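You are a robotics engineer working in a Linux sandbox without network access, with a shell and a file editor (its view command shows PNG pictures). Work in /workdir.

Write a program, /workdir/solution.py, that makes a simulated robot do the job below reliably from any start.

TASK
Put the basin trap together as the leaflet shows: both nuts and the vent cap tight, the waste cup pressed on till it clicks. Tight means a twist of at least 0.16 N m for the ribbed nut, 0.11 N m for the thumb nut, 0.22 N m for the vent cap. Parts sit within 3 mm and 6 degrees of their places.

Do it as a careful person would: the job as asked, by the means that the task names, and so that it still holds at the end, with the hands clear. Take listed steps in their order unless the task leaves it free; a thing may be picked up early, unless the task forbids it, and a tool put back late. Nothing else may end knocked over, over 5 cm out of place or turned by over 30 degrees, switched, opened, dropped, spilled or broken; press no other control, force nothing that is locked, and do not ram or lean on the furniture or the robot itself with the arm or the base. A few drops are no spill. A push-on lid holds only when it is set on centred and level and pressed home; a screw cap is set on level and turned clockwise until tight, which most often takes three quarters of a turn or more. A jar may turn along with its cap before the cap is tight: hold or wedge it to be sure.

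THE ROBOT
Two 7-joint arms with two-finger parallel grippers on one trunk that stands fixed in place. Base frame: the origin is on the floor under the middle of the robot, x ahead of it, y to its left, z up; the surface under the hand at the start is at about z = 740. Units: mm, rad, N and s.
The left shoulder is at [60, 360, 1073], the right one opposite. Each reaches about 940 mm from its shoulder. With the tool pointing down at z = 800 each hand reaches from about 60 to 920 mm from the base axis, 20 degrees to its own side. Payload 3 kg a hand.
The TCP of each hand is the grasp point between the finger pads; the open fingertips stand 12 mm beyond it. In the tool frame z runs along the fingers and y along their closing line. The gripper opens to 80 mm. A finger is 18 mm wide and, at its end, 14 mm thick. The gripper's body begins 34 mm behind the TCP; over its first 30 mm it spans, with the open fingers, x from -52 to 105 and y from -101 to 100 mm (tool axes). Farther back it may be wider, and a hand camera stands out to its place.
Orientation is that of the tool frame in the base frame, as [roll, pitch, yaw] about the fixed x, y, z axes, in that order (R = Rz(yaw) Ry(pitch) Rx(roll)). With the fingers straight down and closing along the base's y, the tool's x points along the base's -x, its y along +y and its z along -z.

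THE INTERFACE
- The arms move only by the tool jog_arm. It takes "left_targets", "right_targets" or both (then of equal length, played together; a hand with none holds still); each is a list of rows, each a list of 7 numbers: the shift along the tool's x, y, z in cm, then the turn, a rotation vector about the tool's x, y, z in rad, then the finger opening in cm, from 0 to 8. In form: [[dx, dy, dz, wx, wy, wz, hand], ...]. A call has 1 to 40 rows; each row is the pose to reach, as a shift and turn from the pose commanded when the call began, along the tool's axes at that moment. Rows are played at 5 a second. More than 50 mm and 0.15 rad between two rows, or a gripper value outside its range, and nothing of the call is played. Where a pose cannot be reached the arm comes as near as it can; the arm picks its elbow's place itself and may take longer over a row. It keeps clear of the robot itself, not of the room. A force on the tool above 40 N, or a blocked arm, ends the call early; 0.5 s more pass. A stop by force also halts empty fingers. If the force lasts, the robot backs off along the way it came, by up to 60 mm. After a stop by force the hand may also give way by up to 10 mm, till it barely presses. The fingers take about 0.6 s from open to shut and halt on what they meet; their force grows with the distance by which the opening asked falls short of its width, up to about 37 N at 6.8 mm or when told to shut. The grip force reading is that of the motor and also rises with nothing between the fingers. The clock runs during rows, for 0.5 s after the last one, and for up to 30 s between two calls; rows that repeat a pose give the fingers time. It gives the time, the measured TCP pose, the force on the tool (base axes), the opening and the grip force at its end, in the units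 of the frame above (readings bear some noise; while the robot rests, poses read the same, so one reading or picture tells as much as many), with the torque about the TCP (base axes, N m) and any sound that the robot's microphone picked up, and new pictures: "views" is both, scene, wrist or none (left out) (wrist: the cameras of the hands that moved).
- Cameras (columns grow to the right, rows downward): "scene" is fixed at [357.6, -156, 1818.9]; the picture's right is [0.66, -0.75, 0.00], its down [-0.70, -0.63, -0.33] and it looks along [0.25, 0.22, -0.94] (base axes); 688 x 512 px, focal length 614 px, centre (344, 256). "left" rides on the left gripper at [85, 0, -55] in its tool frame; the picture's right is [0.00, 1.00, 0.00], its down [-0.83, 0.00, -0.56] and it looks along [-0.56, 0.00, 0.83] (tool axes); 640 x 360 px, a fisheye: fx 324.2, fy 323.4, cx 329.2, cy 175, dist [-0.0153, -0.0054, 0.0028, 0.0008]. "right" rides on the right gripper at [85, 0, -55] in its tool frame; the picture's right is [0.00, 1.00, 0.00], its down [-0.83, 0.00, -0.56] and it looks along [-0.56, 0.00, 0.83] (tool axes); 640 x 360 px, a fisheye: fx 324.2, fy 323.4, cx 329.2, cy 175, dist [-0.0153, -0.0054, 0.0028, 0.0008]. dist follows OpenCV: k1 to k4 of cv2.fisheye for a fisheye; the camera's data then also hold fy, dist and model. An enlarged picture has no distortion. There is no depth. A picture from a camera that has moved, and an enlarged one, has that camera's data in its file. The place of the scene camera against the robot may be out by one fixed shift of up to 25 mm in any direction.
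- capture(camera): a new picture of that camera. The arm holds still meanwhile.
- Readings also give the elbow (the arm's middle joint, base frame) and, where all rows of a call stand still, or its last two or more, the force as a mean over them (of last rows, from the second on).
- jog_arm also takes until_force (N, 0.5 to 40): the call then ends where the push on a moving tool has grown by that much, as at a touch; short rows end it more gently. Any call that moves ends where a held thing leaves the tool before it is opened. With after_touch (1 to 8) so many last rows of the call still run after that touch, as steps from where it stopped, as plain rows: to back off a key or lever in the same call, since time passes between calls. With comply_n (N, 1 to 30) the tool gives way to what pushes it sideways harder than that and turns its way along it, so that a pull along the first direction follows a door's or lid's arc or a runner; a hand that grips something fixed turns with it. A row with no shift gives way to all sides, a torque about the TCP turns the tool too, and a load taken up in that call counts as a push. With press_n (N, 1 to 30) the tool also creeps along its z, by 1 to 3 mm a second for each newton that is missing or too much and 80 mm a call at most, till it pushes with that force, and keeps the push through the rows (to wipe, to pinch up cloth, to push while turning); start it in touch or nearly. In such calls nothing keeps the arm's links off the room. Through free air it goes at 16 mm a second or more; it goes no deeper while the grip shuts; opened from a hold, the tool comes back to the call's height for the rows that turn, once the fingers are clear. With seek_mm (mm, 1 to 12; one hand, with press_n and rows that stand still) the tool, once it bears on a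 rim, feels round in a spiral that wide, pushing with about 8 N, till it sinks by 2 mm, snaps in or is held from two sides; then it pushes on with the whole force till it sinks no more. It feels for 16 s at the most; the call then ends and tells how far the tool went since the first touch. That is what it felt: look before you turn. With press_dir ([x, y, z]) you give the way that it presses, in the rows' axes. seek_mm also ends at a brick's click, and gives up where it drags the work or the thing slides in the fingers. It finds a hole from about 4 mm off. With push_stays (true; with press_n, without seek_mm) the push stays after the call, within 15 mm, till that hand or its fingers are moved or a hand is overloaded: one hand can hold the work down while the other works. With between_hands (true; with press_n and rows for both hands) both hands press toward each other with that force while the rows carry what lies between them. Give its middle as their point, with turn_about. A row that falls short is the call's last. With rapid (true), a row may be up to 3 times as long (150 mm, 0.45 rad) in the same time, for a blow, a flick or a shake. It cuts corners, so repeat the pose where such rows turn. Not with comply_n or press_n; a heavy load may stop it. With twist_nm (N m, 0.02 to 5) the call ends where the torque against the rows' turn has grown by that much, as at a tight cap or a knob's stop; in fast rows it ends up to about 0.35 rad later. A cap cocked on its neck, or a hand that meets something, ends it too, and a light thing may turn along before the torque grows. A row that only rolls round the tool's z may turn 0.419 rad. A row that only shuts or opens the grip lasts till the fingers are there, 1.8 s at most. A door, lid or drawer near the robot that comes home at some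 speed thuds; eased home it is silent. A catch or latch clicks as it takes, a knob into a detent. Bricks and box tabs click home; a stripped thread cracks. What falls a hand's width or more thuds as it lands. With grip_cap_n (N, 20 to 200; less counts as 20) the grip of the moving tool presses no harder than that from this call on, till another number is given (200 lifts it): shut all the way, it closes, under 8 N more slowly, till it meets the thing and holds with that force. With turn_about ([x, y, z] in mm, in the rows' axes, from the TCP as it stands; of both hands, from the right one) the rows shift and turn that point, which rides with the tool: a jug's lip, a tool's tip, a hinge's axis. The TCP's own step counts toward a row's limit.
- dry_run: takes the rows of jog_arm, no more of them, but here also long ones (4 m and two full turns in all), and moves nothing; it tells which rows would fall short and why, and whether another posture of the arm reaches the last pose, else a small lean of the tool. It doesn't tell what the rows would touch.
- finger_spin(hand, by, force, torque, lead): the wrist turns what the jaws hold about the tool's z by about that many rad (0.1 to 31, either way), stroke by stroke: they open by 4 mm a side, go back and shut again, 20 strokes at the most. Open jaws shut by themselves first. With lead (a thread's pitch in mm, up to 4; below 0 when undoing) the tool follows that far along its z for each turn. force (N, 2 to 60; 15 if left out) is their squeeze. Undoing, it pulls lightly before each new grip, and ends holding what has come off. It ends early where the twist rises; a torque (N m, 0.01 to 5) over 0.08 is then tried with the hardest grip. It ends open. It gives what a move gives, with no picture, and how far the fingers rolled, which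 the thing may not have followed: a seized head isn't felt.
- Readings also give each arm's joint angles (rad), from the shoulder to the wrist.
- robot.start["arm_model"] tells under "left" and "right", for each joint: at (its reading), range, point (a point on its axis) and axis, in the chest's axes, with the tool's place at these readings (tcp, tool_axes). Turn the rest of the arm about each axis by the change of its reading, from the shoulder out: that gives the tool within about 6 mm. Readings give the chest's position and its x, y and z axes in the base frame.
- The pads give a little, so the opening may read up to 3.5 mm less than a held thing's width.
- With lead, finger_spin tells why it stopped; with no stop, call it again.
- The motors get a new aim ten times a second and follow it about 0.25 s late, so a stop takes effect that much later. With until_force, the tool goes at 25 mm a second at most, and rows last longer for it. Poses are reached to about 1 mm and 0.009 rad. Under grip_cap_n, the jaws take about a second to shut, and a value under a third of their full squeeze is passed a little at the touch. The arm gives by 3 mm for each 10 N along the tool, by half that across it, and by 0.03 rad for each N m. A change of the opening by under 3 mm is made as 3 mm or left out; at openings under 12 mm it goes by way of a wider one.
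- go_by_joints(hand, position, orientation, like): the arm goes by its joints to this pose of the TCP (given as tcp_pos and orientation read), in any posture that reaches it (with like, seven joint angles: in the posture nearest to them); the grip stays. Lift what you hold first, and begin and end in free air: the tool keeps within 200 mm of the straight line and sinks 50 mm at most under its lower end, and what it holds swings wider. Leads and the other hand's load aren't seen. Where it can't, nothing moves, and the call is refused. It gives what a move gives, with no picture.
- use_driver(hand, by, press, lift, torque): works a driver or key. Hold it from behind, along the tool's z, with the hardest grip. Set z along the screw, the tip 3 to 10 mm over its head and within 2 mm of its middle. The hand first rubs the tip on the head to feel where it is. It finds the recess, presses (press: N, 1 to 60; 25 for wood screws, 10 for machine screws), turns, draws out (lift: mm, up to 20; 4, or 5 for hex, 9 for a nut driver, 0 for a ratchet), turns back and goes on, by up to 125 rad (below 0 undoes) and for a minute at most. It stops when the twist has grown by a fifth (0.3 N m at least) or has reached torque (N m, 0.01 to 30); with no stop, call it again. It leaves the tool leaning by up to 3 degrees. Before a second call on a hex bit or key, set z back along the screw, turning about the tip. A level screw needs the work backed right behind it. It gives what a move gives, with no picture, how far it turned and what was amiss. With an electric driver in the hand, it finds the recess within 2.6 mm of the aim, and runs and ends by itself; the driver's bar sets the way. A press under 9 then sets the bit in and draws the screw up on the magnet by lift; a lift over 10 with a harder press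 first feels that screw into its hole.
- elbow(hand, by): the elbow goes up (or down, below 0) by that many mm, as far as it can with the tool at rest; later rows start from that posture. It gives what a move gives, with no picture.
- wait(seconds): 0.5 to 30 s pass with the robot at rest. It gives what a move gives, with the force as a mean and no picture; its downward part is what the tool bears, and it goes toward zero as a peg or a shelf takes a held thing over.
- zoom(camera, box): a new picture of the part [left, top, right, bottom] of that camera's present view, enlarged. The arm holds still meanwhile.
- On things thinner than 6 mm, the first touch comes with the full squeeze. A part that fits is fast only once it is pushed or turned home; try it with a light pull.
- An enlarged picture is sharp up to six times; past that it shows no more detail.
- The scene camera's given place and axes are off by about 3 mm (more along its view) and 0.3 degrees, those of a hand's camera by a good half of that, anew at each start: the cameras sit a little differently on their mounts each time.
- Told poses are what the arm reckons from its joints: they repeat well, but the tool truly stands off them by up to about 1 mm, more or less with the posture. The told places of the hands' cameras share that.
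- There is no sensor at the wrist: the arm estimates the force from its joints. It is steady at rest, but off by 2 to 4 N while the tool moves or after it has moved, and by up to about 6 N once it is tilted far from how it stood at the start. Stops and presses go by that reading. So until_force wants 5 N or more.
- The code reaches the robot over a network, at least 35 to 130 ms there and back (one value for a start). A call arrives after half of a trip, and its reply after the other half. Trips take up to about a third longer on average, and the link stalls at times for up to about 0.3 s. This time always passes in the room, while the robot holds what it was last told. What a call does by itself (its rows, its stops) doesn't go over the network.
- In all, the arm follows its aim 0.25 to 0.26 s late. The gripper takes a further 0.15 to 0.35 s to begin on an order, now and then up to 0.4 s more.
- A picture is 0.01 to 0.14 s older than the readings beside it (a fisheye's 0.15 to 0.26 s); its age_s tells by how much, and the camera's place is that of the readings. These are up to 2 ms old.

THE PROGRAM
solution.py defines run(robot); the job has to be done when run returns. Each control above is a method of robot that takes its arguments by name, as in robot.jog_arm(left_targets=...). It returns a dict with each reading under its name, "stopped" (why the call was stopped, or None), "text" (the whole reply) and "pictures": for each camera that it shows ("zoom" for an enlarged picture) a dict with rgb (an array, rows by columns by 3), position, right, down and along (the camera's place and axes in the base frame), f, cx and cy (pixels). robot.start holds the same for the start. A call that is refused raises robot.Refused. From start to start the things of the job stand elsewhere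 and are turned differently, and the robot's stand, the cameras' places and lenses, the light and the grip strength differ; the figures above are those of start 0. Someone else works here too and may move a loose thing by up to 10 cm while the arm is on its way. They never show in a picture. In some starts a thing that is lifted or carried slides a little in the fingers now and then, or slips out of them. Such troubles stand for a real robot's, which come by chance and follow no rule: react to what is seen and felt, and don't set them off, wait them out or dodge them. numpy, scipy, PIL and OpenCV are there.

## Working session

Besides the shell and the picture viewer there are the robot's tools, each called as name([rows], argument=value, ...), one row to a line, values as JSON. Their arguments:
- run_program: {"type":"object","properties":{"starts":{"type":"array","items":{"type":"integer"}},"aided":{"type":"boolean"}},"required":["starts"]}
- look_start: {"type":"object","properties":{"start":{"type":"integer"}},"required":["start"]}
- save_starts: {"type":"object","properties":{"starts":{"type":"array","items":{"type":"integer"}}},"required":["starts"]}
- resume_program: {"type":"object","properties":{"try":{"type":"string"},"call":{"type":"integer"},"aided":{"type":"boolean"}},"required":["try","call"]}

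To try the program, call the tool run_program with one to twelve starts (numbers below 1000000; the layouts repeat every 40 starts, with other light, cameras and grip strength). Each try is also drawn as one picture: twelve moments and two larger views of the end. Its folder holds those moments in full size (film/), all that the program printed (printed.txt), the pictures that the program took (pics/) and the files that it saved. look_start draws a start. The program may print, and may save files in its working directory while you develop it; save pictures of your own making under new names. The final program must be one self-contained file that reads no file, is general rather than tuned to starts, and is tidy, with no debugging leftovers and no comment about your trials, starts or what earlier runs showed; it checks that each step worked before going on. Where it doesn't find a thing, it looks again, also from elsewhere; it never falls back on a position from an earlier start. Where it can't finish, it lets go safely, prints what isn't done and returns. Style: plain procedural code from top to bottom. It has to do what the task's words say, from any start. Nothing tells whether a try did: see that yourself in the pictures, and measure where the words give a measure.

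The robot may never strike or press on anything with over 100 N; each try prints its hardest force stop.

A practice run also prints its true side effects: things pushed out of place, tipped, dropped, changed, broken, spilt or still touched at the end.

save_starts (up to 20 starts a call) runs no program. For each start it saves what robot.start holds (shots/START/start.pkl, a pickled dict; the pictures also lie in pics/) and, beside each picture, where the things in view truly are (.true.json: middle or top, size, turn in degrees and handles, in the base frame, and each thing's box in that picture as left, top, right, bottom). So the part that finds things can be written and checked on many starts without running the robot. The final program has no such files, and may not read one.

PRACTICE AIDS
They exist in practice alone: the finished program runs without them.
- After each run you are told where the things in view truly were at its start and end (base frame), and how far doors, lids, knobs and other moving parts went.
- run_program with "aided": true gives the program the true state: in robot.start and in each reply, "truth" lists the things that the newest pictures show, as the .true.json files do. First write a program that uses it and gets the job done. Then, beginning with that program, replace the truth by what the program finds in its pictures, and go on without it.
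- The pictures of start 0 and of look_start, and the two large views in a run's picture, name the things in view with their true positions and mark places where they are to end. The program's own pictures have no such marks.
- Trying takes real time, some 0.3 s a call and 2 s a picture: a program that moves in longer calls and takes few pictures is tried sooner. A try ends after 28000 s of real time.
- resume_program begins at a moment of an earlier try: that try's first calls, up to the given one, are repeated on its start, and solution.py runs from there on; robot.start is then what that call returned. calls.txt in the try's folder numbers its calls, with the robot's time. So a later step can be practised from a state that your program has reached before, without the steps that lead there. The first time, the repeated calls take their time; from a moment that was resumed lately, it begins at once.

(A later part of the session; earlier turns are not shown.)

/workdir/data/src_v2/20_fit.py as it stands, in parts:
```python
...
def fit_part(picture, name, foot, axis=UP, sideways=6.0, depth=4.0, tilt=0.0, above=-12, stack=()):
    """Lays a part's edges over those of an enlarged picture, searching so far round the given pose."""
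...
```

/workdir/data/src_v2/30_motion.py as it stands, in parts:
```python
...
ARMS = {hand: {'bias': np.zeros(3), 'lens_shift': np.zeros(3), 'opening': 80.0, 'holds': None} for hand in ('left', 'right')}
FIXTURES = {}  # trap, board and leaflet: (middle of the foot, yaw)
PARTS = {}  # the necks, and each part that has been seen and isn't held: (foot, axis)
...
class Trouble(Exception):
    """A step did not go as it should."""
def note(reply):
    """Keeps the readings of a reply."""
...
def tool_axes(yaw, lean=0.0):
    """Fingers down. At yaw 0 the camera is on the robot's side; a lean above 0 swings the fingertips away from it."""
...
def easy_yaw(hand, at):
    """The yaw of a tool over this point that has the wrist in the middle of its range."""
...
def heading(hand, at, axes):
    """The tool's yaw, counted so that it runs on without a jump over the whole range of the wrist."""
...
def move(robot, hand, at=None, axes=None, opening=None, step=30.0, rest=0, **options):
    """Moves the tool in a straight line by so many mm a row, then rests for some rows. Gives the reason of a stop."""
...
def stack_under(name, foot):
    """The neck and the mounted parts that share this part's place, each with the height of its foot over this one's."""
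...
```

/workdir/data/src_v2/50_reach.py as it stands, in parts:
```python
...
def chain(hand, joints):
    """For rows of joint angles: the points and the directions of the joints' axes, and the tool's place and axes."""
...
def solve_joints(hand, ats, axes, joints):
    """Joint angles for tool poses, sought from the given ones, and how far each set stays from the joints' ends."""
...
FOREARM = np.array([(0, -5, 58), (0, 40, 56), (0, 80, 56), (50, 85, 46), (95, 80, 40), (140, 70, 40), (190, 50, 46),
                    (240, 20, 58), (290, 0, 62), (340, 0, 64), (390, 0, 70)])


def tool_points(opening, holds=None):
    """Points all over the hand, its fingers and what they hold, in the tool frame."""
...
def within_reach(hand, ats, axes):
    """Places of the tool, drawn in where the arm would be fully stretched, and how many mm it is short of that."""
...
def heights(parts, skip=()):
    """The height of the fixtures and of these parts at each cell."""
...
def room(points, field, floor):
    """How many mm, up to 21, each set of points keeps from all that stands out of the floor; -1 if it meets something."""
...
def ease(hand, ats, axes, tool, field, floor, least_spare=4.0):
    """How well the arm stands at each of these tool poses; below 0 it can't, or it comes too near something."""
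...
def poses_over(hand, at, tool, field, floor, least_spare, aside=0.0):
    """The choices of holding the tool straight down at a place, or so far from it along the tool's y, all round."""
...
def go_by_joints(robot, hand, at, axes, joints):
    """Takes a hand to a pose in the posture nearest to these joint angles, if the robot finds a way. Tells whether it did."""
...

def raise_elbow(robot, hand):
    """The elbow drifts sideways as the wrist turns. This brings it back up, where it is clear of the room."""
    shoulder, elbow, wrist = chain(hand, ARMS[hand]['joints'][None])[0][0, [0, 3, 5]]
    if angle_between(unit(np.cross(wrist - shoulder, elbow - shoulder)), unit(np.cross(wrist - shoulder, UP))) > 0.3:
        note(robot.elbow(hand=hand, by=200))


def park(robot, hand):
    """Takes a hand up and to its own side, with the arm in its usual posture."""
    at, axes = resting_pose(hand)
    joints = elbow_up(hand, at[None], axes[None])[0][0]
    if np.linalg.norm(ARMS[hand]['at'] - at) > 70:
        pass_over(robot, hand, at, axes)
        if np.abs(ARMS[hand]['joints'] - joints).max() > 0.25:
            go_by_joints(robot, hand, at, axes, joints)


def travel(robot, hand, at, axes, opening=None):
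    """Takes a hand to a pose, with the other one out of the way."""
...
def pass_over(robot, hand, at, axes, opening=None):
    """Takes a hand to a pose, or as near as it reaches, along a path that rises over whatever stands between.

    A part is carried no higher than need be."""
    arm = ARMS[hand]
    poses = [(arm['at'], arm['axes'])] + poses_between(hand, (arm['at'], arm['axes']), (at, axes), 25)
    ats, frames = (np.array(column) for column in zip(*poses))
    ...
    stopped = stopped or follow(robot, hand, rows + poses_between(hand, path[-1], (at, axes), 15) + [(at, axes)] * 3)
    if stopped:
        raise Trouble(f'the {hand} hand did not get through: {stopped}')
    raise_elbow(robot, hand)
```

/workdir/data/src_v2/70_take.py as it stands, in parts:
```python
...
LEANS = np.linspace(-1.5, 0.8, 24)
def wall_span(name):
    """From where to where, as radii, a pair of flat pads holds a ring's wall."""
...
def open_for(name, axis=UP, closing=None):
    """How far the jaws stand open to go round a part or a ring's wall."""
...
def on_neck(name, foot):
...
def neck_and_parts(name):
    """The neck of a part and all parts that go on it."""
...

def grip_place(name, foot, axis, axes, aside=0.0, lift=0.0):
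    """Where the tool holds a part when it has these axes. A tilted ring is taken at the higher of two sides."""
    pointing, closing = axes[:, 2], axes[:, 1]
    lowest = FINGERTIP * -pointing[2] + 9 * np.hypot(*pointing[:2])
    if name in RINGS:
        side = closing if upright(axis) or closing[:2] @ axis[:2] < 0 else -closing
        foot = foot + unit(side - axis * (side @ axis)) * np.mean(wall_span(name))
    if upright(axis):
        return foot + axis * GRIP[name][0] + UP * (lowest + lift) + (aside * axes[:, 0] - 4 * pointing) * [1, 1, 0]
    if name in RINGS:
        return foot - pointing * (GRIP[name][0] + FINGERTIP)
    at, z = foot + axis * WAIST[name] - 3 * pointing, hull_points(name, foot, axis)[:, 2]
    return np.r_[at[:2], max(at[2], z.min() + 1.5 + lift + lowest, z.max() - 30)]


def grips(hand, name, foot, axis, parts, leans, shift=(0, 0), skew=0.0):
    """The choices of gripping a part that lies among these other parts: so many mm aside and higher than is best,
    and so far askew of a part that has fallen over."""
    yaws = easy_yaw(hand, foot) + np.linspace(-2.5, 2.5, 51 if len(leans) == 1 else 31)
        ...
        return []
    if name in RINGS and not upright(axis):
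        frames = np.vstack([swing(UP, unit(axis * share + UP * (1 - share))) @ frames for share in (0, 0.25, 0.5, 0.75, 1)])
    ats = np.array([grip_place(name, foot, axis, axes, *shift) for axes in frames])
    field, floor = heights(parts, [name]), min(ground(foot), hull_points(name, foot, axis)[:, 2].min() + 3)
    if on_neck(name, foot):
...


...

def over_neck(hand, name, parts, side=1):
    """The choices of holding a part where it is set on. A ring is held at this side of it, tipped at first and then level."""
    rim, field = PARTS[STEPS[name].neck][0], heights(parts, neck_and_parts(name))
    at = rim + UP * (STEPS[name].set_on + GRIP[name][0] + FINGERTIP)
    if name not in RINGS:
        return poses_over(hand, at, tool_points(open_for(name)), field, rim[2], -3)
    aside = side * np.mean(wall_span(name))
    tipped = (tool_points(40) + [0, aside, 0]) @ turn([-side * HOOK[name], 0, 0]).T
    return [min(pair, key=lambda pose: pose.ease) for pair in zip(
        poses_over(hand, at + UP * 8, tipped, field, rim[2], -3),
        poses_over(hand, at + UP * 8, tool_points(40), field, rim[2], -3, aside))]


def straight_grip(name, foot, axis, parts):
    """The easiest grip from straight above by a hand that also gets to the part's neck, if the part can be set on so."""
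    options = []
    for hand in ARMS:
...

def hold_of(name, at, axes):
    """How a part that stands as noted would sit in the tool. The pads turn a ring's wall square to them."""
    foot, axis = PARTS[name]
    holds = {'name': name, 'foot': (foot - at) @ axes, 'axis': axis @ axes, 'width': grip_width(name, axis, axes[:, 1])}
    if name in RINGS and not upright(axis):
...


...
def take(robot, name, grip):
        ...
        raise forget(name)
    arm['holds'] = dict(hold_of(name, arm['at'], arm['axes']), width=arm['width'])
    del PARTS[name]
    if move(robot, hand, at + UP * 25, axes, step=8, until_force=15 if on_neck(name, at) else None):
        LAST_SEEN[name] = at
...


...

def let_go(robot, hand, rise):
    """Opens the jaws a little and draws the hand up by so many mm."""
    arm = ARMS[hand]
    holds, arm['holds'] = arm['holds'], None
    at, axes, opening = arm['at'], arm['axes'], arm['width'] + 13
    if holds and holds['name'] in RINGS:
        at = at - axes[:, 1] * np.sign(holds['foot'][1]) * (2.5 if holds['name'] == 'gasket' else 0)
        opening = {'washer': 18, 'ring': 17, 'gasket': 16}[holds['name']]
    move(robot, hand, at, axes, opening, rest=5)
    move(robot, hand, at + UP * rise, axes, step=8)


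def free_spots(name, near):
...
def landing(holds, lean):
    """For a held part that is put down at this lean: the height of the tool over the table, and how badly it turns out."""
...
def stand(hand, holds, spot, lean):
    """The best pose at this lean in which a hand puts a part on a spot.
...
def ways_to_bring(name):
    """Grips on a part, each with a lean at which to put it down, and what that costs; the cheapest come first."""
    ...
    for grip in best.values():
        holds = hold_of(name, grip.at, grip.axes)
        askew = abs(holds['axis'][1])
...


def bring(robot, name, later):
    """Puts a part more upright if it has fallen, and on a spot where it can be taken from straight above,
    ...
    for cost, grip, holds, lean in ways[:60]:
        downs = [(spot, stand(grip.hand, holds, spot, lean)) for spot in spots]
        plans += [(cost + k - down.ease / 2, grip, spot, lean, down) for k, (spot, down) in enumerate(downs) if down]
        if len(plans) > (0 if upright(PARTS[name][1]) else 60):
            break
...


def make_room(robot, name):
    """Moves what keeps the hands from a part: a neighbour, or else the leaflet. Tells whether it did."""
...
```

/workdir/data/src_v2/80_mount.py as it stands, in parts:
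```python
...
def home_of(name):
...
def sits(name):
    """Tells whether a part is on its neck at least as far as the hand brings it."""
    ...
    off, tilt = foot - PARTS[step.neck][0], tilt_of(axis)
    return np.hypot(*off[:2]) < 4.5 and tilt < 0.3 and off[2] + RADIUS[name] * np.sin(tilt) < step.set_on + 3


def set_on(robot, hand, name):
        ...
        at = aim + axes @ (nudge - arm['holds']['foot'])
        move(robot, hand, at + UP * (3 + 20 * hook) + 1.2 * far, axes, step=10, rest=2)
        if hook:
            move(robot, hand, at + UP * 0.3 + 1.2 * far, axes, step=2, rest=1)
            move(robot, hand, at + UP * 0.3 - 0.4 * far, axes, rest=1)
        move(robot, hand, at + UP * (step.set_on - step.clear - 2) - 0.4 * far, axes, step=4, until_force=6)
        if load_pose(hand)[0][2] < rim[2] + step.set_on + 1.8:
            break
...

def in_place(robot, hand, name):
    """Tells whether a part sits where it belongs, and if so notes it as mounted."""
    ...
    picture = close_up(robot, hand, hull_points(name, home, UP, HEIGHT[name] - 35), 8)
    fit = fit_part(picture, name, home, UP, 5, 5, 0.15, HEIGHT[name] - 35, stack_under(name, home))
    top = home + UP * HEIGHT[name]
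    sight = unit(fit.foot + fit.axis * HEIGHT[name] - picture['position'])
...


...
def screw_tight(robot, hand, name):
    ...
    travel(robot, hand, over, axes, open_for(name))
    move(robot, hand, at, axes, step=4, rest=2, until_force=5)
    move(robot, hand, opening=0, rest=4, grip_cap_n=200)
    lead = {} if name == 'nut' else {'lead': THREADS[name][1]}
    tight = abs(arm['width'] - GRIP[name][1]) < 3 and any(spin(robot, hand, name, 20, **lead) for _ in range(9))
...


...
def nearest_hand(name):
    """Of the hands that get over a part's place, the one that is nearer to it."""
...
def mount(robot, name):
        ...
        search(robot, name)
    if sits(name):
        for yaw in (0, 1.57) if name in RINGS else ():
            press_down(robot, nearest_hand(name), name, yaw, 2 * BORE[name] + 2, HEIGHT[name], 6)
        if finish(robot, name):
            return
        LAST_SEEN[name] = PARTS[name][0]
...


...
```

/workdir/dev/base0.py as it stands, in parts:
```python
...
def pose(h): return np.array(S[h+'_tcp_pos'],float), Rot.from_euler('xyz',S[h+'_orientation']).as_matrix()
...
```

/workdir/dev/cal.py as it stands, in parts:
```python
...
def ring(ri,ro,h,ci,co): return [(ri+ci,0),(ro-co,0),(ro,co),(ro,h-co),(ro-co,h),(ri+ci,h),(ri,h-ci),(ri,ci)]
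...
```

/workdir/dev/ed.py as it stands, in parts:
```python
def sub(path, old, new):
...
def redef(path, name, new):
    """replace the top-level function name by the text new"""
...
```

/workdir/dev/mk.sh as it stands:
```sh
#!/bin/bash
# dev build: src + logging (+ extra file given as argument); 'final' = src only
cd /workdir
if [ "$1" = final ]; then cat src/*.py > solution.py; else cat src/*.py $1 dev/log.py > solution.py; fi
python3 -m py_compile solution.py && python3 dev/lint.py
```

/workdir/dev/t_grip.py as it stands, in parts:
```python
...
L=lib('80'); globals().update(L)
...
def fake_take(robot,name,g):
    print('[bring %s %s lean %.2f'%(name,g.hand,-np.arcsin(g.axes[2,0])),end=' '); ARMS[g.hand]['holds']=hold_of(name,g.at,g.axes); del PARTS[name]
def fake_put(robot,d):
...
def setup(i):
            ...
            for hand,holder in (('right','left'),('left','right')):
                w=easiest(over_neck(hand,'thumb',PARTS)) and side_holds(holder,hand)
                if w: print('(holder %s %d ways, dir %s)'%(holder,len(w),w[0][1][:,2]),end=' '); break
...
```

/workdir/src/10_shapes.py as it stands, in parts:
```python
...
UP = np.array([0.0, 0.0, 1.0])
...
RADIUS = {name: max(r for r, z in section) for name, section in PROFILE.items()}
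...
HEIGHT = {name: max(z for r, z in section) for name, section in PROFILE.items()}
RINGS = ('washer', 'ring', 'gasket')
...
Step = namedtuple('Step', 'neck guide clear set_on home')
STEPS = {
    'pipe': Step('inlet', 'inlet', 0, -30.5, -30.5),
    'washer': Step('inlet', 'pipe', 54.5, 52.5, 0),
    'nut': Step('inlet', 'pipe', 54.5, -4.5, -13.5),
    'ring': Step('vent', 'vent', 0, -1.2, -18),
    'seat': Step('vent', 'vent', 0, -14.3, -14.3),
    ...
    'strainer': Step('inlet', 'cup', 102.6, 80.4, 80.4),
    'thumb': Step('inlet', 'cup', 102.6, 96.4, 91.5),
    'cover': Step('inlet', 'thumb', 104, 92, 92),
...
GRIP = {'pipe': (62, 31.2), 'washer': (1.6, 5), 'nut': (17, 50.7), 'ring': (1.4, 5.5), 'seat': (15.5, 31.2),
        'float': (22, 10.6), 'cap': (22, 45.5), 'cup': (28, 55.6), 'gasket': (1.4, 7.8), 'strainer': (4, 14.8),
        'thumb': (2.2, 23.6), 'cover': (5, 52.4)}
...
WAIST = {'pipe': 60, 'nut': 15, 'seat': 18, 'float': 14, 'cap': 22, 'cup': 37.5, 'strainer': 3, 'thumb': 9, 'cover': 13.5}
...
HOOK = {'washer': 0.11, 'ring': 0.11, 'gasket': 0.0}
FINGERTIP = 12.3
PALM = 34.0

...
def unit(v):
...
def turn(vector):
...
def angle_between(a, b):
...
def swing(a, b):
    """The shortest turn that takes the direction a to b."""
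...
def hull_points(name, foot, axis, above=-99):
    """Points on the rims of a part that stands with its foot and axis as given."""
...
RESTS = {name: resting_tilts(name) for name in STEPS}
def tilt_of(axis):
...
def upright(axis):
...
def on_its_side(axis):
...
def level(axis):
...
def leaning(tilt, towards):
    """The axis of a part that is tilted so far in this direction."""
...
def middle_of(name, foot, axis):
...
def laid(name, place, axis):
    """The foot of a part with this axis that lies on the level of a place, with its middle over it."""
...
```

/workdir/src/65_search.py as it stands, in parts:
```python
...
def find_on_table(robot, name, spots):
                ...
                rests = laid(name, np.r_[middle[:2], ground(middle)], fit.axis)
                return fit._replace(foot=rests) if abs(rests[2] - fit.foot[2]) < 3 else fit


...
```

```bash
cd /workdir; python3 - <<'EOF'
import sys; sys.path.insert(0,'dev')
from ed import *
sub('10',"'thumb': Step('inlet', 'cup', 102.6, 96.4, 91.5),","'thumb': Step('inlet', 'cup', 102.6, 96.7, 91.8),")
sub('10',"""FINGERTIP = 12.3
""","""# The jaws open so far to let go of a ring.
RELEASE = {'washer': 18, 'ring': 17, 'gasket': 13}
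FINGERTIP = 12.3
""")
# reach
redef('50','raise_elbow','''
def raise_elbow(robot, hand):
    """The elbow drifts sideways as the wrist turns. This brings it back up, where it is clear of the room."""
    joints = ARMS[hand]['joints']
    shoulder, elbow, wrist = chain(hand, joints[None])[0][0, [0, 3, 5]]
    drift = angle_between(unit(np.cross(wrist - shoulder, elbow - shoulder)), unit(np.cross(wrist - shoulder, UP)))
    if drift > 0.3 and joints[3] > STRAIGHT:
        note(robot.elbow(hand=hand, by=200))


def bend_elbow(robot, hand):
    """An arm that is stretched past straight doesn't find back by itself. This bends it and draws the hand in a little."""
    arm = ARMS[hand]
    if arm['joints'][3] < STRAIGHT:
        at, seed = arm['at'] + 25 * unit(arm['shoulder'] - arm['at']) + UP * 10, arm['joints'].copy()
        seed[3] = 2 * STRAIGHT
        go_by_joints(robot, hand, at, arm['axes'], solve_joints(hand, at[None], arm['axes'][None], seed[None])[0][0])
''')
sub('50',"""                    (240, 20, 58), (290, 0, 62), (340, 0, 64), (390, 0, 70)])
""","""                    (240, 20, 58), (290, 0, 62), (340, 0, 64), (390, 0, 70)])
# The angle of the elbow at which the arm is longest.
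STRAIGHT = 0.48
""")
sub('50',"""    if stopped:
        raise Trouble(f'the {hand} hand did not get through: {stopped}')
""","""    if stopped:
        bend_elbow(robot, hand)
        raise Trouble(f'the {hand} hand did not get through: {stopped}')
""")
redef('70','over_neck','''
def over_neck(hand, name, parts, side=1):
    """The choices of holding a part where it is set on. A ring is held at this side of it, tipped at first and then level.

    An arm is stretched to its last few millimetres only where the other one would be, too."""
    rim, field = PARTS[STEPS[name].neck][0], heights(parts, neck_and_parts(name))
    at = rim + UP * (STEPS[name].set_on + GRIP[name][0] + FINGERTIP + 8 * (name in RINGS))
    spare = min(max(within_reach(each, at, tool_axes(0))[1] for each in ARMS) - 6, 7)
    if name not in RINGS:
        return poses_over(hand, at, tool_points(open_for(name)), field, rim[2], spare)
    aside = side * np.mean(wall_span(name))
    poses = poses_over(hand, at, tool_points(40), field, rim[2], spare, aside)
    frames = np.array([pose.axes for pose in poses]) @ turn([-side * HOOK[name], 0, 0])
    tipped = ease(hand, at + aside * frames[..., 1], frames, tool_points(40), field, rim[2], spare)
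    return [pose._replace(ease=min(pose.ease, other)) for pose, other in zip(poses, tipped)]
''')
redef('70','let_go','''
def let_go(robot, hand, rise):
    """Opens the jaws a little and draws the hand up by so many mm. A finger inside the gasket keeps off the cup's stud."""
    arm = ARMS[hand]
    holds, arm['holds'] = arm['holds'], None
    at, axes, name = arm['at'], arm['axes'], holds and holds['name']
    move(robot, hand, at, axes, RELEASE.get(name, arm['width'] + 13), rest=6)
    if name == 'gasket':
        at = at - axes[:, 1] * np.sign(holds['foot'][1])
        move(robot, hand, at, axes)
    move(robot, hand, at + UP * rise, axes, step=8)
''')
redef('70','grip_place','''
def grip_place(name, foot, axis, axes, aside=0.0, lift=0.0):
    """Where the tool holds a part when it has these axes.

    A tilted ring is taken at the higher of two sides; where it has caught on a neck, the fingertips stay over that."""
    pointing, closing = axes[:, 2], axes[:, 1]
    lowest, caught = FINGERTIP * -pointing[2] + 9 * np.hypot(*pointing[:2]), on_neck(name, foot)
    if name in RINGS:
        side = closing if upright(axis) or closing[:2] @ axis[:2] < 0 else -closing
        foot = foot + unit(side - axis * (side @ axis)) * np.mean(wall_span(name))
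    if upright(axis):
        return foot + axis * GRIP[name][0] + UP * (lowest + lift) + (aside * axes[:, 0] - 4 * pointing) * [1, 1, 0]
    if name in RINGS:
        at = foot - pointing * (GRIP[name][0] + FINGERTIP)
        return at + UP * caught * max(PARTS[STEPS[name].neck][0][2] + STEPS[name].set_on + 2.5 + lowest - at[2], 0)
    at, z = foot + axis * WAIST[name] - 3 * pointing, hull_points(name, foot, axis)[:, 2]
    return np.r_[at[:2], max(at[2], z.min() + 1.5 + lift + lowest, z.max() - 30)]
''')
sub('70',"""    if name in RINGS and not upright(axis):
        frames = np.vstack([swing(UP, unit(axis * share + UP * (1 - share))) @ frames for share in (0, 0.25, 0.5, 0.75, 1)])
""","""    if name in RINGS and not upright(axis):
        shares = np.linspace(0, max(1 - 0.35 * on_neck(name, foot) / tilt_of(axis), 0), 5)
        frames = np.vstack([swing(UP, unit(axis * share + UP * (1 - share))) @ frames for share in shares])
""")
# mounting
sub('80',"return np.hypot(*off[:2]) < 4.5 and tilt","return np.hypot(*off[:2]) < (8 if name == 'gasket' else 4.5) and tilt")
sub('80',"""        move(robot, hand, at + UP * (3 + 20 * hook) + 1.2 * far, axes, step=10, rest=2)
        if hook:
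            move(robot, hand, at + UP * 0.3 + 1.2 * far, axes, step=2, rest=1)
            move(robot, hand, at + UP * 0.3 - 0.4 * far, axes, rest=1)
        move(robot, hand, at + UP * (step.set_on - step.clear - 2) - 0.4 * far, axes, step=4, until_force=6)
""","""        move(robot, hand, at + UP * (3 + 20 * hook) + 2 * far, axes, step=10, rest=2)
        if hook:
            move(robot, hand, at + UP * 0.3 + 2 * far, axes, step=2, rest=1)
            move(robot, hand, at + UP * 0.3 - 0.5 * far, axes, rest=1)
        move(robot, hand, at + UP * (step.set_on - step.clear - 2) - 0.5 * far, axes, step=4, until_force=6)
""")
sub('80',"""def in_place(robot, hand, name):""","""def centre_gasket(robot, hand, yaw):
    \"\"\"Closes the jaws round the cup's flange, which pushes a gasket that lies off its middle back over it.\"\"\"
    at = np.r_[PARTS['cup'][0][:2], home_of('gasket')[2] + FINGERTIP - 1]
    axes = tool_axes(easy_yaw(hand, at) + yaw)
    travel(robot, hand, at + UP * 45, axes, 80)
    if not move(robot, hand, at, axes, step=5, rest=2, until_force=6):
        move(robot, hand, at, axes, 2 * RADIUS['gasket'] + 1, rest=5)
        move(robot, hand, at, axes, 70, rest=4)
    move(robot, hand, at + UP * 45, axes, step=10)


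def in_place(robot, hand, name):""")
sub('80',"""    fit = fit_part(picture, name, home, UP, 5, 5, 0.15, HEIGHT[name] - 35, stack_under(name, home))
""","""    fits = [fit_part(picture, name, home, UP, 5, 5, tilt, HEIGHT[name] - 35, stack_under(name, home)) for tilt in (0, 0.15)]
    fit = max(fits, key=lambda fit: fit.support)
""")
sub('80',"""    move(robot, hand, at, axes, step=4, rest=2, until_force=5)
    move(robot, hand, opening=0, rest=4, grip_cap_n=200)
""","""    if not move(robot, hand, at + UP * 9, axes, step=4, until_force=6):
        move(robot, hand, at, axes, step=1.5, rest=2, until_force=5)
    move(robot, hand, opening=0, rest=4, grip_cap_n=200)
""")
sub('80',"""    if sits(name):
        for yaw in (0, 1.57) if name in RINGS else ():
""","""    if sits(name):
        for yaw in (0, 1.57) if name == 'gasket' else ():
            centre_gasket(robot, nearest_hand(name), yaw)
        for yaw in (0, 1.57) if name in RINGS else ():
""")
sub('65',"if abs(rests[2] - fit.foot[2]) < 3 else fit","if abs(rests[2] - fit.foot[2]) < 3 else fit")
EOF
dev/mk.sh; (timeout 560 python3 dev/t_grip.py 13 18 7 0 > /tmp/g1.txt 2>&1 &  timeout 560 python3 dev/t_grip.py 15 19 4 8 > /tmp/g2.txt 2>&1; wait); cat /tmp/g1.txt /tmp/g2.txt; cat dev/t_mc.py
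```

```text
unused: []
longest line 138
13 [738. -28.]: [bring ring left lean -0.00 -> [600. 140. 740.] tilt 0.00] [bring thumb right lean 0.50 -> [ 630. -220.  740.] tilt 0.00] pipe:l wash:l nut:l ring:r seat:r floa:r cap:r cup:l gask:l stra:l thum:r (holder left 6 ways, dir [ 0.   -1.   -0.07]) cove:r 10s
18 [786.  71.]: [bring seat right lean -0.00 -> [630.  80. 740.] tilt 0.00] [bring float right lean 0.30 -> [ 630. -100.  740.] tilt 0.00] [bring cap right lean -0.00 -> [ 630. -190.  740.] tilt 0.00] [bring cup left lean -0.70 -> [690. 320. 740.] tilt 0.00] pipe:l wash:l nut:l ring:l seat:l floa:l cap:l(room 21 spare 9) cup:l gask:l stra:l thum:l (holder right 3 ways, dir [ 0.91 -0.41 -0.07]) cove:l 21s
7 [ 537. -229.]: [bring seat right lean 0.60 -> [ 420. -280.  740.] tilt 0.00] pipe:l wash:l nut:l ring:r seat:r floa:r cap:r cup:l gask:r stra:l thum:l (holder left 6 ways, dir [-0.41 -0.91 -0.07]) cove:r 9s
0 [690.  71.]: [bring float left lean 0.60 -> [510. -10. 740.] tilt 0.00] [bring thumb left lean -0.00 -> [570. 140. 740.] tilt 0.00] pipe:l wash:l nut:l ring:l seat:r floa:l cap:l cup:l gask:l stra:l thum:l (holder left 6 ways, dir [-0.21 -0.98 -0.07]) cove:r 12s
15 [687.  71.]: [bring seat right lean 0.20 -> [540. -40. 740.] tilt 0.00] pipe:l wash:l nut:l ring:l seat:l floa:l cap:l cup:l gask:l stra:l thum:l (holder left 6 ways, dir [-0.21 -0.98 -0.07]) cove:r 9s
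19 [639. 122.]: pipe:l wash:l nut:l ring:l seat:l floa:l cap:r cup:l gask:l stra:l thum:l (holder left 6 ways, dir [-0.31 -0.95 -0.07]) cove:l 6s
4 [687. -31.]: pipe:l wash:l nut:r ring:l seat:r floa:r cap:r(room 3 spare 160) cup:l gask:l stra:l thum:r (holder left 6 ways, dir [ 0.   -1.   -0.07]) cove:r 6s
8 [690. -28.]: [bring float right lean 0.30 -> [540. -70. 740.] tilt 0.00] [bring cup left lean 0.40 -> [540.  50. 740.] tilt 0.00] pipe:l wash:l nut:l ring:l seat:r floa:r cap:r cup:l gask:l stra:l thum:r (holder left 6 ways, dir [ 0.   -1.   -0.07]) cove:r 13s
"""offline Monte Carlo of fallen parts: python3 dev/t_mc.py N layout..."""
import sys,io,contextlib; sys.path.insert(0,'dev')
from t_grip import *
def put(robot,d):
    a=ARMS[d.hand]; h,a['holds']=a['holds'],None; n=h['name']; ax=d.axes@h['axis']; mid=middle_of(n,d.at+d.axes@h['foot'],ax)
    t=RESTS[n][round(np.degrees(tilt_of(ax)))]; ax=leaning(t,np.arctan2(ax[1],ax[0])) if t>0.01 else UP
    if n in RINGS and ax[2]<-0.9: ax=UP
    PARTS[n]=laid(n,np.r_[mid[:2],740],ax),ax; print('-> %s %d]'%(mid[:2].round(),np.degrees(t)),end=' ')
L['put_down']=put
rng=np.random.default_rng(1); tot=bad=0
for i in map(int,sys.argv[2:]):
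    setup(i)
    with contextlib.redirect_stdout(io.StringIO()):
        for cur in STEPS: make_handy(None,cur)
    for cur in STEPS:
        keep=dict(PARTS); fx=dict(FIXTURES); pushed=list(PUSHED)
        tilts=sorted(set(RESTS[cur].round(3))) if cur not in RINGS else [0]
        for k in range(int(sys.argv[1])):
            t=rng.choice(tilts); ax=leaning(t,rng.uniform(0,6.28)) if t>0.01 else UP
            if cur in RINGS and ax[2]<-0.9: ax=UP
            field=heights(PARTS,[cur])
            while True:
                s=rng.uniform(0,.6); p=keep[cur][0]*(1-s)+home_of(cur)*s+rng.normal(0,55,3); p[2]=ground(p); foot=laid(cur,p,ax)
                pts=foot+SKIN[cur].reshape(-1,3)@swing(UP,ax).T
                if p[0]>FIXTURES['trap'][0][0]-240 and (field[cells_of(pts)]<=pts[:,2]+1).all(): break
            PARTS[cur]=foot,ax; out=io.StringIO(); ok=False
            with contextlib.redirect_stdout(out):
                for r in range(7):
                    if straight_grip(cur,*PARTS[cur],PARTS): ok=True; break
                    if not (bring(None,cur,PARTS) or make_room(None,cur)): break
            tot+=1; bad+=not ok
            if not ok or r>3: print(i,cur,'OK' if ok else 'FAIL',r,'from trap',(p-FIXTURES['trap'][0]).round(),'axis',ax,out.getvalue()[:330],flush=True)
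            PARTS.clear(); PARTS.update(keep); FIXTURES.update(fx); PUSHED[:]=pushed
        PARTS[cur]=home_of(cur),UP; MOUNTED.append(cur)
    MOUNTED.clear(); print('layout',i,FIXTURES['trap'][0][:2],'failed',bad,'of',tot,flush=True)
```

```bash
cd /workdir; cat > /tmp/t.py <<'EOF'
import sys,io,contextlib; sys.path.insert(0,'dev')
from t_grip import *
def put(robot,d):
    a=ARMS[d.hand]; h,a['holds']=a['holds'],None; n=h['name']; ax=d.axes@h['axis']; mid=middle_of(n,d.at+d.axes@h['foot'],ax); t0=tilt_of(ax)
    t=RESTS[n][round(np.degrees(tilt_of(ax)))]; ax=leaning(t,np.arctan2(ax[1],ax[0])) if t>0.01 else UP
    PARTS[n]=laid(n,np.r_[mid[:2],740],ax),ax; print('-> lean %.2f z %.0f %s released %d rests %d]'%(-np.arcsin(d.axes[2,0]),mid[2],mid[:2].round(),np.degrees(t0),np.degrees(t)),end=' ')
L['put_down']=put
print([(k,round(np.degrees(RESTS['thumb'][k]))) for k in range(0,181,10)])
setup(11); keep=dict(PARTS)
for p in ([450,-50],[500,-250],[700,-200],[430,150]):
    PARTS.update(keep); PARTS['thumb']=laid('thumb',np.r_[p,740.],-UP),-UP; print(p,end=' ')
    for r in range(7):
        if straight_grip('thumb',*PARTS['thumb'],PARTS): print('OK'); break
        if not (bring(None,'thumb',PARTS) or make_room(None,'thumb')): print('FAIL'); break
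EOF
timeout 560 python3 /tmp/t.py
```

```text
[(0, 0), (10, 0), (20, 0), (30, 0), (40, 0), (50, 0), (60, 0), (70, 90), (80, 90), (90, 90), (100, 90), (110, 90), (120, 180), (130, 180), (140, 180), (150, 180), (160, 180), (170, 180), (180, 180)]
[450, -50] [bring thumb right lean -0.90 -> lean 0.50 z 753 [420.  20.] released 99 rests 90] [bring thumb left lean -0.40 -> lean -1.00 z 759 [420.  50.] released 55 rests 0] OK
[500, -250] [bring thumb right lean -0.90 -> lean 0.50 z 753 [420.  20.] released 99 rests 90] [bring thumb left lean -0.40 -> lean -1.00 z 759 [420.  50.] released 55 rests 0] OK
[700, -200] [bring thumb right lean -0.90 -> lean 0.50 z 753 [420.  20.] released 99 rests 90] [bring thumb left lean -0.40 -> lean -1.00 z 759 [420.  50.] released 55 rests 0] OK
[430, 150] [bring thumb left lean 0.50 -> lean -0.90 z 753 [420. 170.] released 99 rests 90] [bring thumb left lean 0.20 -> lean 0.20 z 752 [420. 170.] released 90 rests 90] [bring thumb left lean 0.20 -> lean 0.20 z 752 [420. 170.] released 90 rests 90] [bring thumb left lean 0.20 -> lean 0.20 z 752 [420. 170.] released 90 rests 90] [bring thumb left lean 0.20 -> lean 0.20 z 752 [420. 170.] released 90 rests 90] [bring thumb left lean 0.20 -> lean 0.20 z 752 [420. 170.] released 90 rests 90] [bring thumb left lean 0.20 -> lean 0.20 z 752 [420. 170.] released 90 rests 90] 
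```

```bash
cd /workdir; cat >> /tmp/t.py <<'EOF'
print(); print(PARTS['thumb'],FIXTURES['trap'])
print({n:p[0][:2] for n,p in PARTS.items()})
for cost,g,h,lean in ways_to_bring('thumb')[:12]: print('%.1f'%cost,g.hand,'lean %.2f'%-np.arcsin(g.axes[2,0]),'yaw %.2f'%heading(g.hand,g.at,g.axes),'ease %.1f'%g.ease,h['axis'],'%.2f'%lean)
foot,axis=PARTS['thumb']
for hand in ARMS:
  for g in grips(hand,'thumb',foot,axis,PARTS,LEANS): print(hand,'%.2f'%-np.arcsin(g.axes[2,0]),'yaw %.2f easy %.2f'%(heading(hand,g.at,g.axes),easy_yaw(hand,g.at)),'%.1f'%g.ease,end=' | ') if g.ease>=0 else 0
EOF
sed -i 's/for p in (\[450,-50\],\[500,-250\],\[700,-200\],\[430,150\])/for p in ([430,150],)/; s/for r in range(7)/for r in range(1)/' /tmp/t.py; timeout 560 python3 /tmp/t.py
```

```text
[(0, 0), (10, 0), (20, 0), (30, 0), (40, 0), (50, 0), (60, 0), (70, 90), (80, 90), (90, 90), (100, 90), (110, 90), (120, 180), (130, 180), (140, 180), (150, 180), (160, 180), (170, 180), (180, 180)]
[430, 150] [bring thumb left lean 0.50 -> lean -0.90 z 753 [420. 170.] released 99 rests 90] 
(array([424.05, 174.42, 752.34]), array([-0.68, -0.74,  0.  ])) (array([591.,  71., 740.]), np.float64(0.0))
{'pipe': array([477.,  97.]), 'washer': array([642., 287.]), 'nut': array([817., 461.]), 'ring': array([606., 524.]), 'seat': array([ 586., -154.]), 'float': array([ 475., -352.]), 'cap': array([538., -76.]), 'cup': array([469., 467.]), 'gasket': array([630., 364.]), 'strainer': array([617., 448.]), 'cover': array([ 420., -106.]), 'inlet': array([591., 116.]), 'vent': array([591.,  26.]), 'thumb': array([424.05, 174.42])}
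38.5 right lean -0.40 yaw 1.09 ease 22.3 [0.89 0.26 0.38] -0.40
38.5 left lean 0.40 yaw -2.05 ease 22.2 [-0.89 -0.26  0.38] 0.40
38.8 left lean -0.80 yaw 0.83 ease 18.3 [ 0.7  -0.    0.72] -0.80
38.8 left lean -0.90 yaw 0.83 ease 19.1 [ 0.62 -0.    0.78] -0.90
38.9 right lean -0.20 yaw 1.35 ease 24.9 [0.85 0.5  0.17] -0.20
38.9 left lean 0.20 yaw -1.79 ease 24.8 [-0.85 -0.5   0.17] 0.20
39.1 right lean -0.20 yaw 1.09 ease 20.5 [0.95 0.26 0.19] -0.20
39.2 right lean -0.00 yaw 1.35 ease 23.9 [ 0.87  0.5  -0.  ] -0.00
39.2 left lean -0.60 yaw 1.09 ease 21.3 [0.8  0.26 0.55] -0.60
39.2 left lean -0.00 yaw -1.79 ease 23.9 [-0.87 -0.5  -0.  ] -0.00
39.2 left lean 0.20 yaw -2.05 ease 20.4 [-0.95 -0.26  0.19] 0.20
39.3 left lean -0.70 yaw 0.83 ease 17.1 [ 0.76 -0.    0.64] -0.70
left -0.90 yaw 0.83 easy -1.27 19.1 | left -0.80 yaw 0.83 easy -1.27 18.3 | left -0.70 yaw 0.83 easy -1.27 17.1 | right -0.70 yaw 0.83 easy 1.76 13.3 | 
```

```bash
cd /workdir; python3 - <<'EOF'
import sys; sys.path.insert(0,'dev')
from ed import *
sub('70','''def hold_of(name, at, axes):
    """How a part that stands as noted would sit in the tool. The pads turn a ring's wall square to them."""
    foot, axis = PARTS[name]
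''','''def hold_of(name, foot, axis, at, axes):
    """How a part would sit in the tool. The pads turn a ring's wall square to them."""
''')
sub('70',"dict(hold_of(name, arm['at'], arm['axes']), width=arm['width'])\n    del PARTS[name]\n","dict(hold_of(name, *PARTS.pop(name), arm['at'], arm['axes']), width=arm['width'])\n")
sub('70',"holds = hold_of(name, grip.at, grip.axes)","holds = hold_of(name, *PARTS[name], grip.at, grip.axes)")
sub('70',"def bring(robot, name, later):",'''def cost_of_next_round(name, spot, axis):
    """How badly the next round turns out at best, for a part that is let go on this spot with this axis."""
    axis = leaning(RESTS[name][round(np.degrees(tilt_of(axis)))], np.arctan2(axis[1], axis[0]))
    if name in RINGS or not on_its_side(axis):
        return 0
    foot = laid(name, spot, axis)
    choices = [grip for hand in ARMS for grip in grips(hand, name, foot, axis, PARTS, LEANS[::2]) if grip.ease >= 0]
    return min((landing(hold_of(name, foot, axis, grip.at, grip.axes), lean)[1] for grip in choices for lean in LEANS[::3]), default=80)


def bring(robot, name, later):''')
sub('70',"""        downs = [(spot, stand(grip.hand, holds, spot, lean)) for spot in spots]
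        plans += [(cost + k - down.ease / 2, grip, spot, lean, down) for k, (spot, down) in enumerate(downs) if down]
""","""        for k, spot in enumerate(spots):
            down = stand(grip.hand, holds, spot, lean)
            if down:
                more = cost_of_next_round(name, spot, down.axes @ holds['axis'])
                plans.append((cost + k - down.ease / 2 + more / 2, grip, spot, lean, down))
""")
EOF
sed -i 's/hold_of(name,g.at,g.axes)/hold_of(name,*PARTS[name],g.at,g.axes)/' dev/t_grip.py
cat > /tmp/t.py <<'EOF'
import sys,io,contextlib,time; sys.path.insert(0,'dev')
from t_grip import *
def put(robot,d):
    a=ARMS[d.hand]; h,a['holds']=a['holds'],None; n=h['name']; ax=d.axes@h['axis']; mid=middle_of(n,d.at+d.axes@h['foot'],ax); t0=tilt_of(ax)
    t=RESTS[n][round(np.degrees(tilt_of(ax)))]; ax=leaning(t,np.arctan2(ax[1],ax[0])) if t>0.01 else UP
    PARTS[n]=laid(n,np.r_[mid[:2],740],ax),ax; print('-> lean %.2f z %.0f %s released %d rests %d]'%(-np.arcsin(d.axes[2,0]),mid[2],mid[:2].round(),np.degrees(t0),np.degrees(t)),end=' ')
L['put_down']=put
setup(int(sys.argv[1])); keep=dict(PARTS)
for p in ([450,-50],[500,-250],[700,-200],[430,150]):
    PARTS.update(keep); PARTS['thumb']=laid('thumb',np.r_[p,740.],-UP),-UP; print(p,end=' '); t=time.time()
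    for r in range(7):
        if straight_grip('thumb',*PARTS['thumb'],PARTS): print('OK',round(time.time()-t)); break
        if not (bring(None,'thumb',PARTS) or make_room(None,'thumb')): print('FAIL'); break
EOF
(timeout 560 python3 /tmp/t.py 11 > /tmp/g1.txt 2>&1 & timeout 560 python3 /tmp/t.py 13 > /tmp/g2.txt 2>&1; wait); cat /tmp/g1.txt /tmp/g2.txt
```

```text
[450, -50] [bring thumb left lean 0.50 -> lean -0.90 z 753 [420.  20.] released 99 rests 90] [bring thumb left lean -0.10 -> lean -0.80 z 753 [420.  20.] released 49 rests 0] OK 13
[500, -250] [bring thumb left lean 0.50 -> lean -0.90 z 753 [420.  20.] released 99 rests 90] [bring thumb left lean -0.10 -> lean -0.80 z 753 [420.  20.] released 49 rests 0] OK 12
[700, -200] [bring thumb left lean 0.50 -> lean -0.90 z 753 [420.  20.] released 99 rests 90] [bring thumb left lean -0.10 -> lean -0.80 z 753 [420.  20.] released 49 rests 0] OK 12
[430, 150] [bring thumb left lean 0.50 -> lean -0.90 z 753 [450. 230.] released 99 rests 90] [bring thumb left lean -0.70 -> lean 0.50 z 750 [450. 230.] released 21 rests 0] OK 13
[450, -50] [bring thumb left lean -0.90 -> lean 0.50 z 753 [570.  80.] released 99 rests 90] [bring thumb left lean -0.90 -> lean 0.30 z 750 [570.  80.] released 21 rests 0] OK 14
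[500, -250] [bring thumb left lean -0.90 -> lean 0.50 z 753 [570.  80.] released 99 rests 90] [bring thumb left lean -0.90 -> lean 0.30 z 750 [570.  80.] released 21 rests 0] OK 14
[700, -200] [bring thumb right lean 0.50 -> lean -0.90 z 753 [570.  80.] released 99 rests 90] [bring thumb left lean -0.40 -> lean 0.50 z 752 [570.  80.] released 38 rests 0] OK 13
[430, 150] [bring thumb left lean -0.90 -> lean 0.50 z 753 [570. 110.] released 99 rests 90] [bring thumb right lean -0.80 -> lean 0.40 z 750 [570. 110.] released 21 rests 0] OK 13
```

```bash
cd /workdir; (echo "SEED=5; PLAN=[('thumb',0.5,-1.5,(-190,-60),22),('thumb',0.5,-1.5,(-150,200),18),('thumb',0.5,-1.5,(-120,-230),26)]"; cat dev/x_drop.py) | dev/rs.sh 032_start40 80
```

```text
unused: []
longest line 5511
```

resume_program(try="032_start40", call=80, aided=true)

```text
start 40: the program ran to its end; ended at 623 s after 187 calls; force stops 0; side effects: none; picture: runs/040_start40/film.png
truly, at the start (base frame, mm): inlet pipe middle [583.0, 31.0, 782.0], turned -175.0 degrees; blue washer middle [606.0, 263.0, 761.0], turned -116.0 degrees; red ring middle [710.0, 480.0, 759.0], turned -116.0 degrees; valve seat middle [567.0, -47.0, 752.0], turned -84.0 degrees; valve float middle [631.0, 144.0, 756.0], turned -103.0 degrees; black gasket middle [640.0, 334.0, 760.0], turned -116.0 degrees; strainer middle [677.0, 411.0, 762.0], turned -116.0 degrees; drain cover middle [554.0, -300.0, 751.0], turned 44.0 degrees; ribbed nut middle [510.0, 86.0, 753.0], turned -22.0 degrees; vent cap middle [493.0, -217.0, 761.0], turned -15.0 degrees; waste cup middle [807.0, 482.0, 774.0], turned 58.0 degrees; thumb nut middle [780.0, 20.0, 746.0], turned 127.0 degrees
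truly, at the end (base frame, mm): inlet pipe middle [583.0, 31.0, 782.0], turned -175.0 degrees; blue washer middle [606.0, 263.0, 761.0], turned -116.0 degrees; red ring middle [710.0, 480.0, 759.0], turned -116.0 degrees; valve seat middle [567.0, -47.0, 752.0], turned -84.0 degrees; valve float middle [511.0, -10.0, 756.0], turned -85.0 degrees; black gasket middle [640.0, 334.0, 760.0], turned -116.0 degrees; strainer middle [677.0, 411.0, 762.0], turned -116.0 degrees; drain cover middle [554.0, -300.0, 751.0], turned 44.0 degrees; ribbed nut middle [510.0, 86.0, 753.0], turned -22.0 degrees; vent cap middle [493.0, -217.0, 761.0], turned -15.0 degrees; waste cup middle [807.0, 482.0, 774.0], turned 58.0 degrees; thumb nut middle [541.0, 169.0, 746.0], turned 130.0 degrees
Trouble: the thumb nut slipped out of the fingers.
Trouble: the thumb nut slipped out of the fingers.
```

```bash
cd /workdir; python3 dev/dd.py 040 | cut -c1-230 | head -120
```

```text
[83 t213]   FIT 1 aim_at thumb [569.23 169.36 740.24] up 0 share 0.92 sup 39 col 0.89  true [570.0, 169.0, 746.0] tilt 0
[91 t230] DROPPED thumb lean 0.5 -1.5 at [490.99   3.84 794.4 ]
[91 t230] == search thumb
[104 t267]   FIT 5 examine thumb [462.24 -16.97 740.54] up 0 share 0.97 sup 44 col 0.92  true [463.0, -18.0, 746.0] tilt 0 (6 fits)
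[107 t273]   FIT 8 aim_at thumb [462.75 -17.22 740.13] up 0 share 0.96 sup 42 col 0.90  true [463.0, -18.0, 746.0] tilt 0
[113 t281]   FIT 9 check_load thumb [461.34 -16.81 804.89] up 1 share 0.98 sup 31 col 0.90  true [462.0, -17.0, 811.0] tilt 0
[113 t281] RECOVERED thumb held axis [ 0.01 -0.01  1.  ] truth 0
[115 t287] put_down<clear_away  l [540.4 170.1 753.4] w 24.0 F [-2.3  0.1  0.5] {'until_force': 6} ['TOUCH']
[120 t296]   FIT 10 aim_at thumb [539.44 170.76 739.63] up 0 share 0.96 sup 41 col 0.88  true [541.0, 170.0, 746.0] tilt 0
[129 t316] DROPPED thumb lean 0.5 -1.5 at [543.12 280.74 794.4 ]
[129 t316] == search thumb
[138 t334]   FIT 13 examine thumb [552.33 312.51 740.34] up 0 share 0.93 sup 40 col 0.91  true [553.0, 312.0, 746.0] tilt 0 (6 fits)
[140 t338]   FIT 17 aim_at thumb [552.4  312.4  740.19] up 0 share 0.94 sup 41 col 0.92  true [553.0, 312.0, 746.0] tilt 0
[146 t347]   FIT 18 check_load thumb [551.6  312.53 803.63] up 0 share 0.99 sup 31 col 0.93  true [552.0, 312.0, 810.0] tilt 0
[146 t347] RECOVERED thumb held axis [-0.01  0.    1.  ] truth 0
[148 t352] put_down<clear_away  l [539.8 170.1 755. ] w 24.0 F [-2.5  0.3  0.3] {'until_force': 6} ['TOUCH']
[153 t361]   FIT 19 aim_at thumb [538.92 170.01 739.93] up 0 share 0.92 sup 38 col 0.87  true [540.0, 169.0, 746.0] tilt 0
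[162 t379] DROPPED thumb lean 0.5 -1.5 at [ 559.18 -163.53  834.4 ]
[162 t379] == search thumb
[177 t416]   FIT 22 examine thumb [ 511.93 -181.23  752.04] up 180 share 0.94 sup 42 col 0.91  true [513.0, -182.0, 746.0] tilt 180 (6 fits)
[177 t416] == bring thumb
[181 t442]   FIT 26 aim_at thumb [ 511.65 -182.06  752.73] up 180 share 0.99 sup 50 col 0.85  true [513.0, -182.0, 746.0] tilt 180
[189 t460] put_down<bring  r [546.5 161.1 756.5] w 23.6 F [-2.1 -0.5 -0.5] {'until_force': 6} ['TOUCH']
[191 t464] == search thumb
[201 t489]   FIT 29 examine thumb [550.14 166.74 752.43] up 90 share 0.98 sup 43 col 0.93  true [547.0, 171.0, 752.0] tilt 90 (10 fits)
[201 t489] == bring thumb
[204 t499]   FIT 37 aim_at thumb [549.85 166.97 752.02] up 90 share 0.90 sup 42 col 0.93  true [547.0, 171.0, 752.0] tilt 90
[210 t514] put_down<bring  l [542.2 171.4 757.5] w 23.4 F [-2.   0.8 -0.5] {'until_force': 6} ['TOUCH']
[212 t518] == search thumb
[221 t536]   FIT 38 examine thumb [538.76 171.17 740.44] up 0 share 0.93 sup 41 col 0.93  true [540.0, 170.0, 746.0] tilt 0 (6 fits)
[223 t540]   FIT 44 aim_at thumb [538.89 171.34 740.24] up 0 share 0.96 sup 41 col 0.91  true [540.0, 170.0, 746.0] tilt 0
[228 t548] recover<persist  l [538.7 171.7 819.8] w 0.0 F [-2.2 -0.8 -0.9]  ['stopped in row 5 (left hand): the held thing left the tool; the commanded pose is now the measured one']
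[228 t548] == search thumb
[237 t566]   FIT 48 examine thumb [535.32 170.9  740.22] up 0 share 0.93 sup 40 col 0.91  true [536.0, 170.0, 746.0] tilt 0 (6 fits)
[239 t570]   FIT 51 aim_at thumb [535.19 170.99 740.3 ] up 0 share 0.94 sup 39 col 0.90  true [536.0, 170.0, 746.0] tilt 0
[243 t577] take<fetch  l [535.6 170.8 779.6] w 0.0 F [-3.7 -0.2 -0.8]  ['stopped in row 4 (left hand): the held thing left the tool; the commanded pose is now the measured one']
[243 t577] == search thumb
[252 t595]   FIT 52 examine thumb [535.19 171.75 740.34] up 0 share 0.90 sup 39 col 0.91  true [536.0, 171.0, 746.0] tilt 0 (6 fits)
[254 t599]   FIT 58 aim_at thumb [535.23 171.8  740.41] up 0 share 0.94 sup 40 col 0.88  true [536.0, 171.0, 746.0] tilt 0
[260 t607]   FIT 59 check_load thumb [535.04 171.65 804.36] up 0 share 0.99 sup 31 col 0.93  true [536.0, 171.0, 811.0] tilt 0
[260 t607] RECOVERED thumb held axis [ 0.01 -0.    1.  ] truth 0
[262 t612] put_down<clear_away  l [541.1 170.5 754.5] w 23.6 F [-2.3  0.  -0.1] {'until_force': 6} ['TOUCH']
[267 t623] END mounted 0 real 327 s cpu 52 s
```

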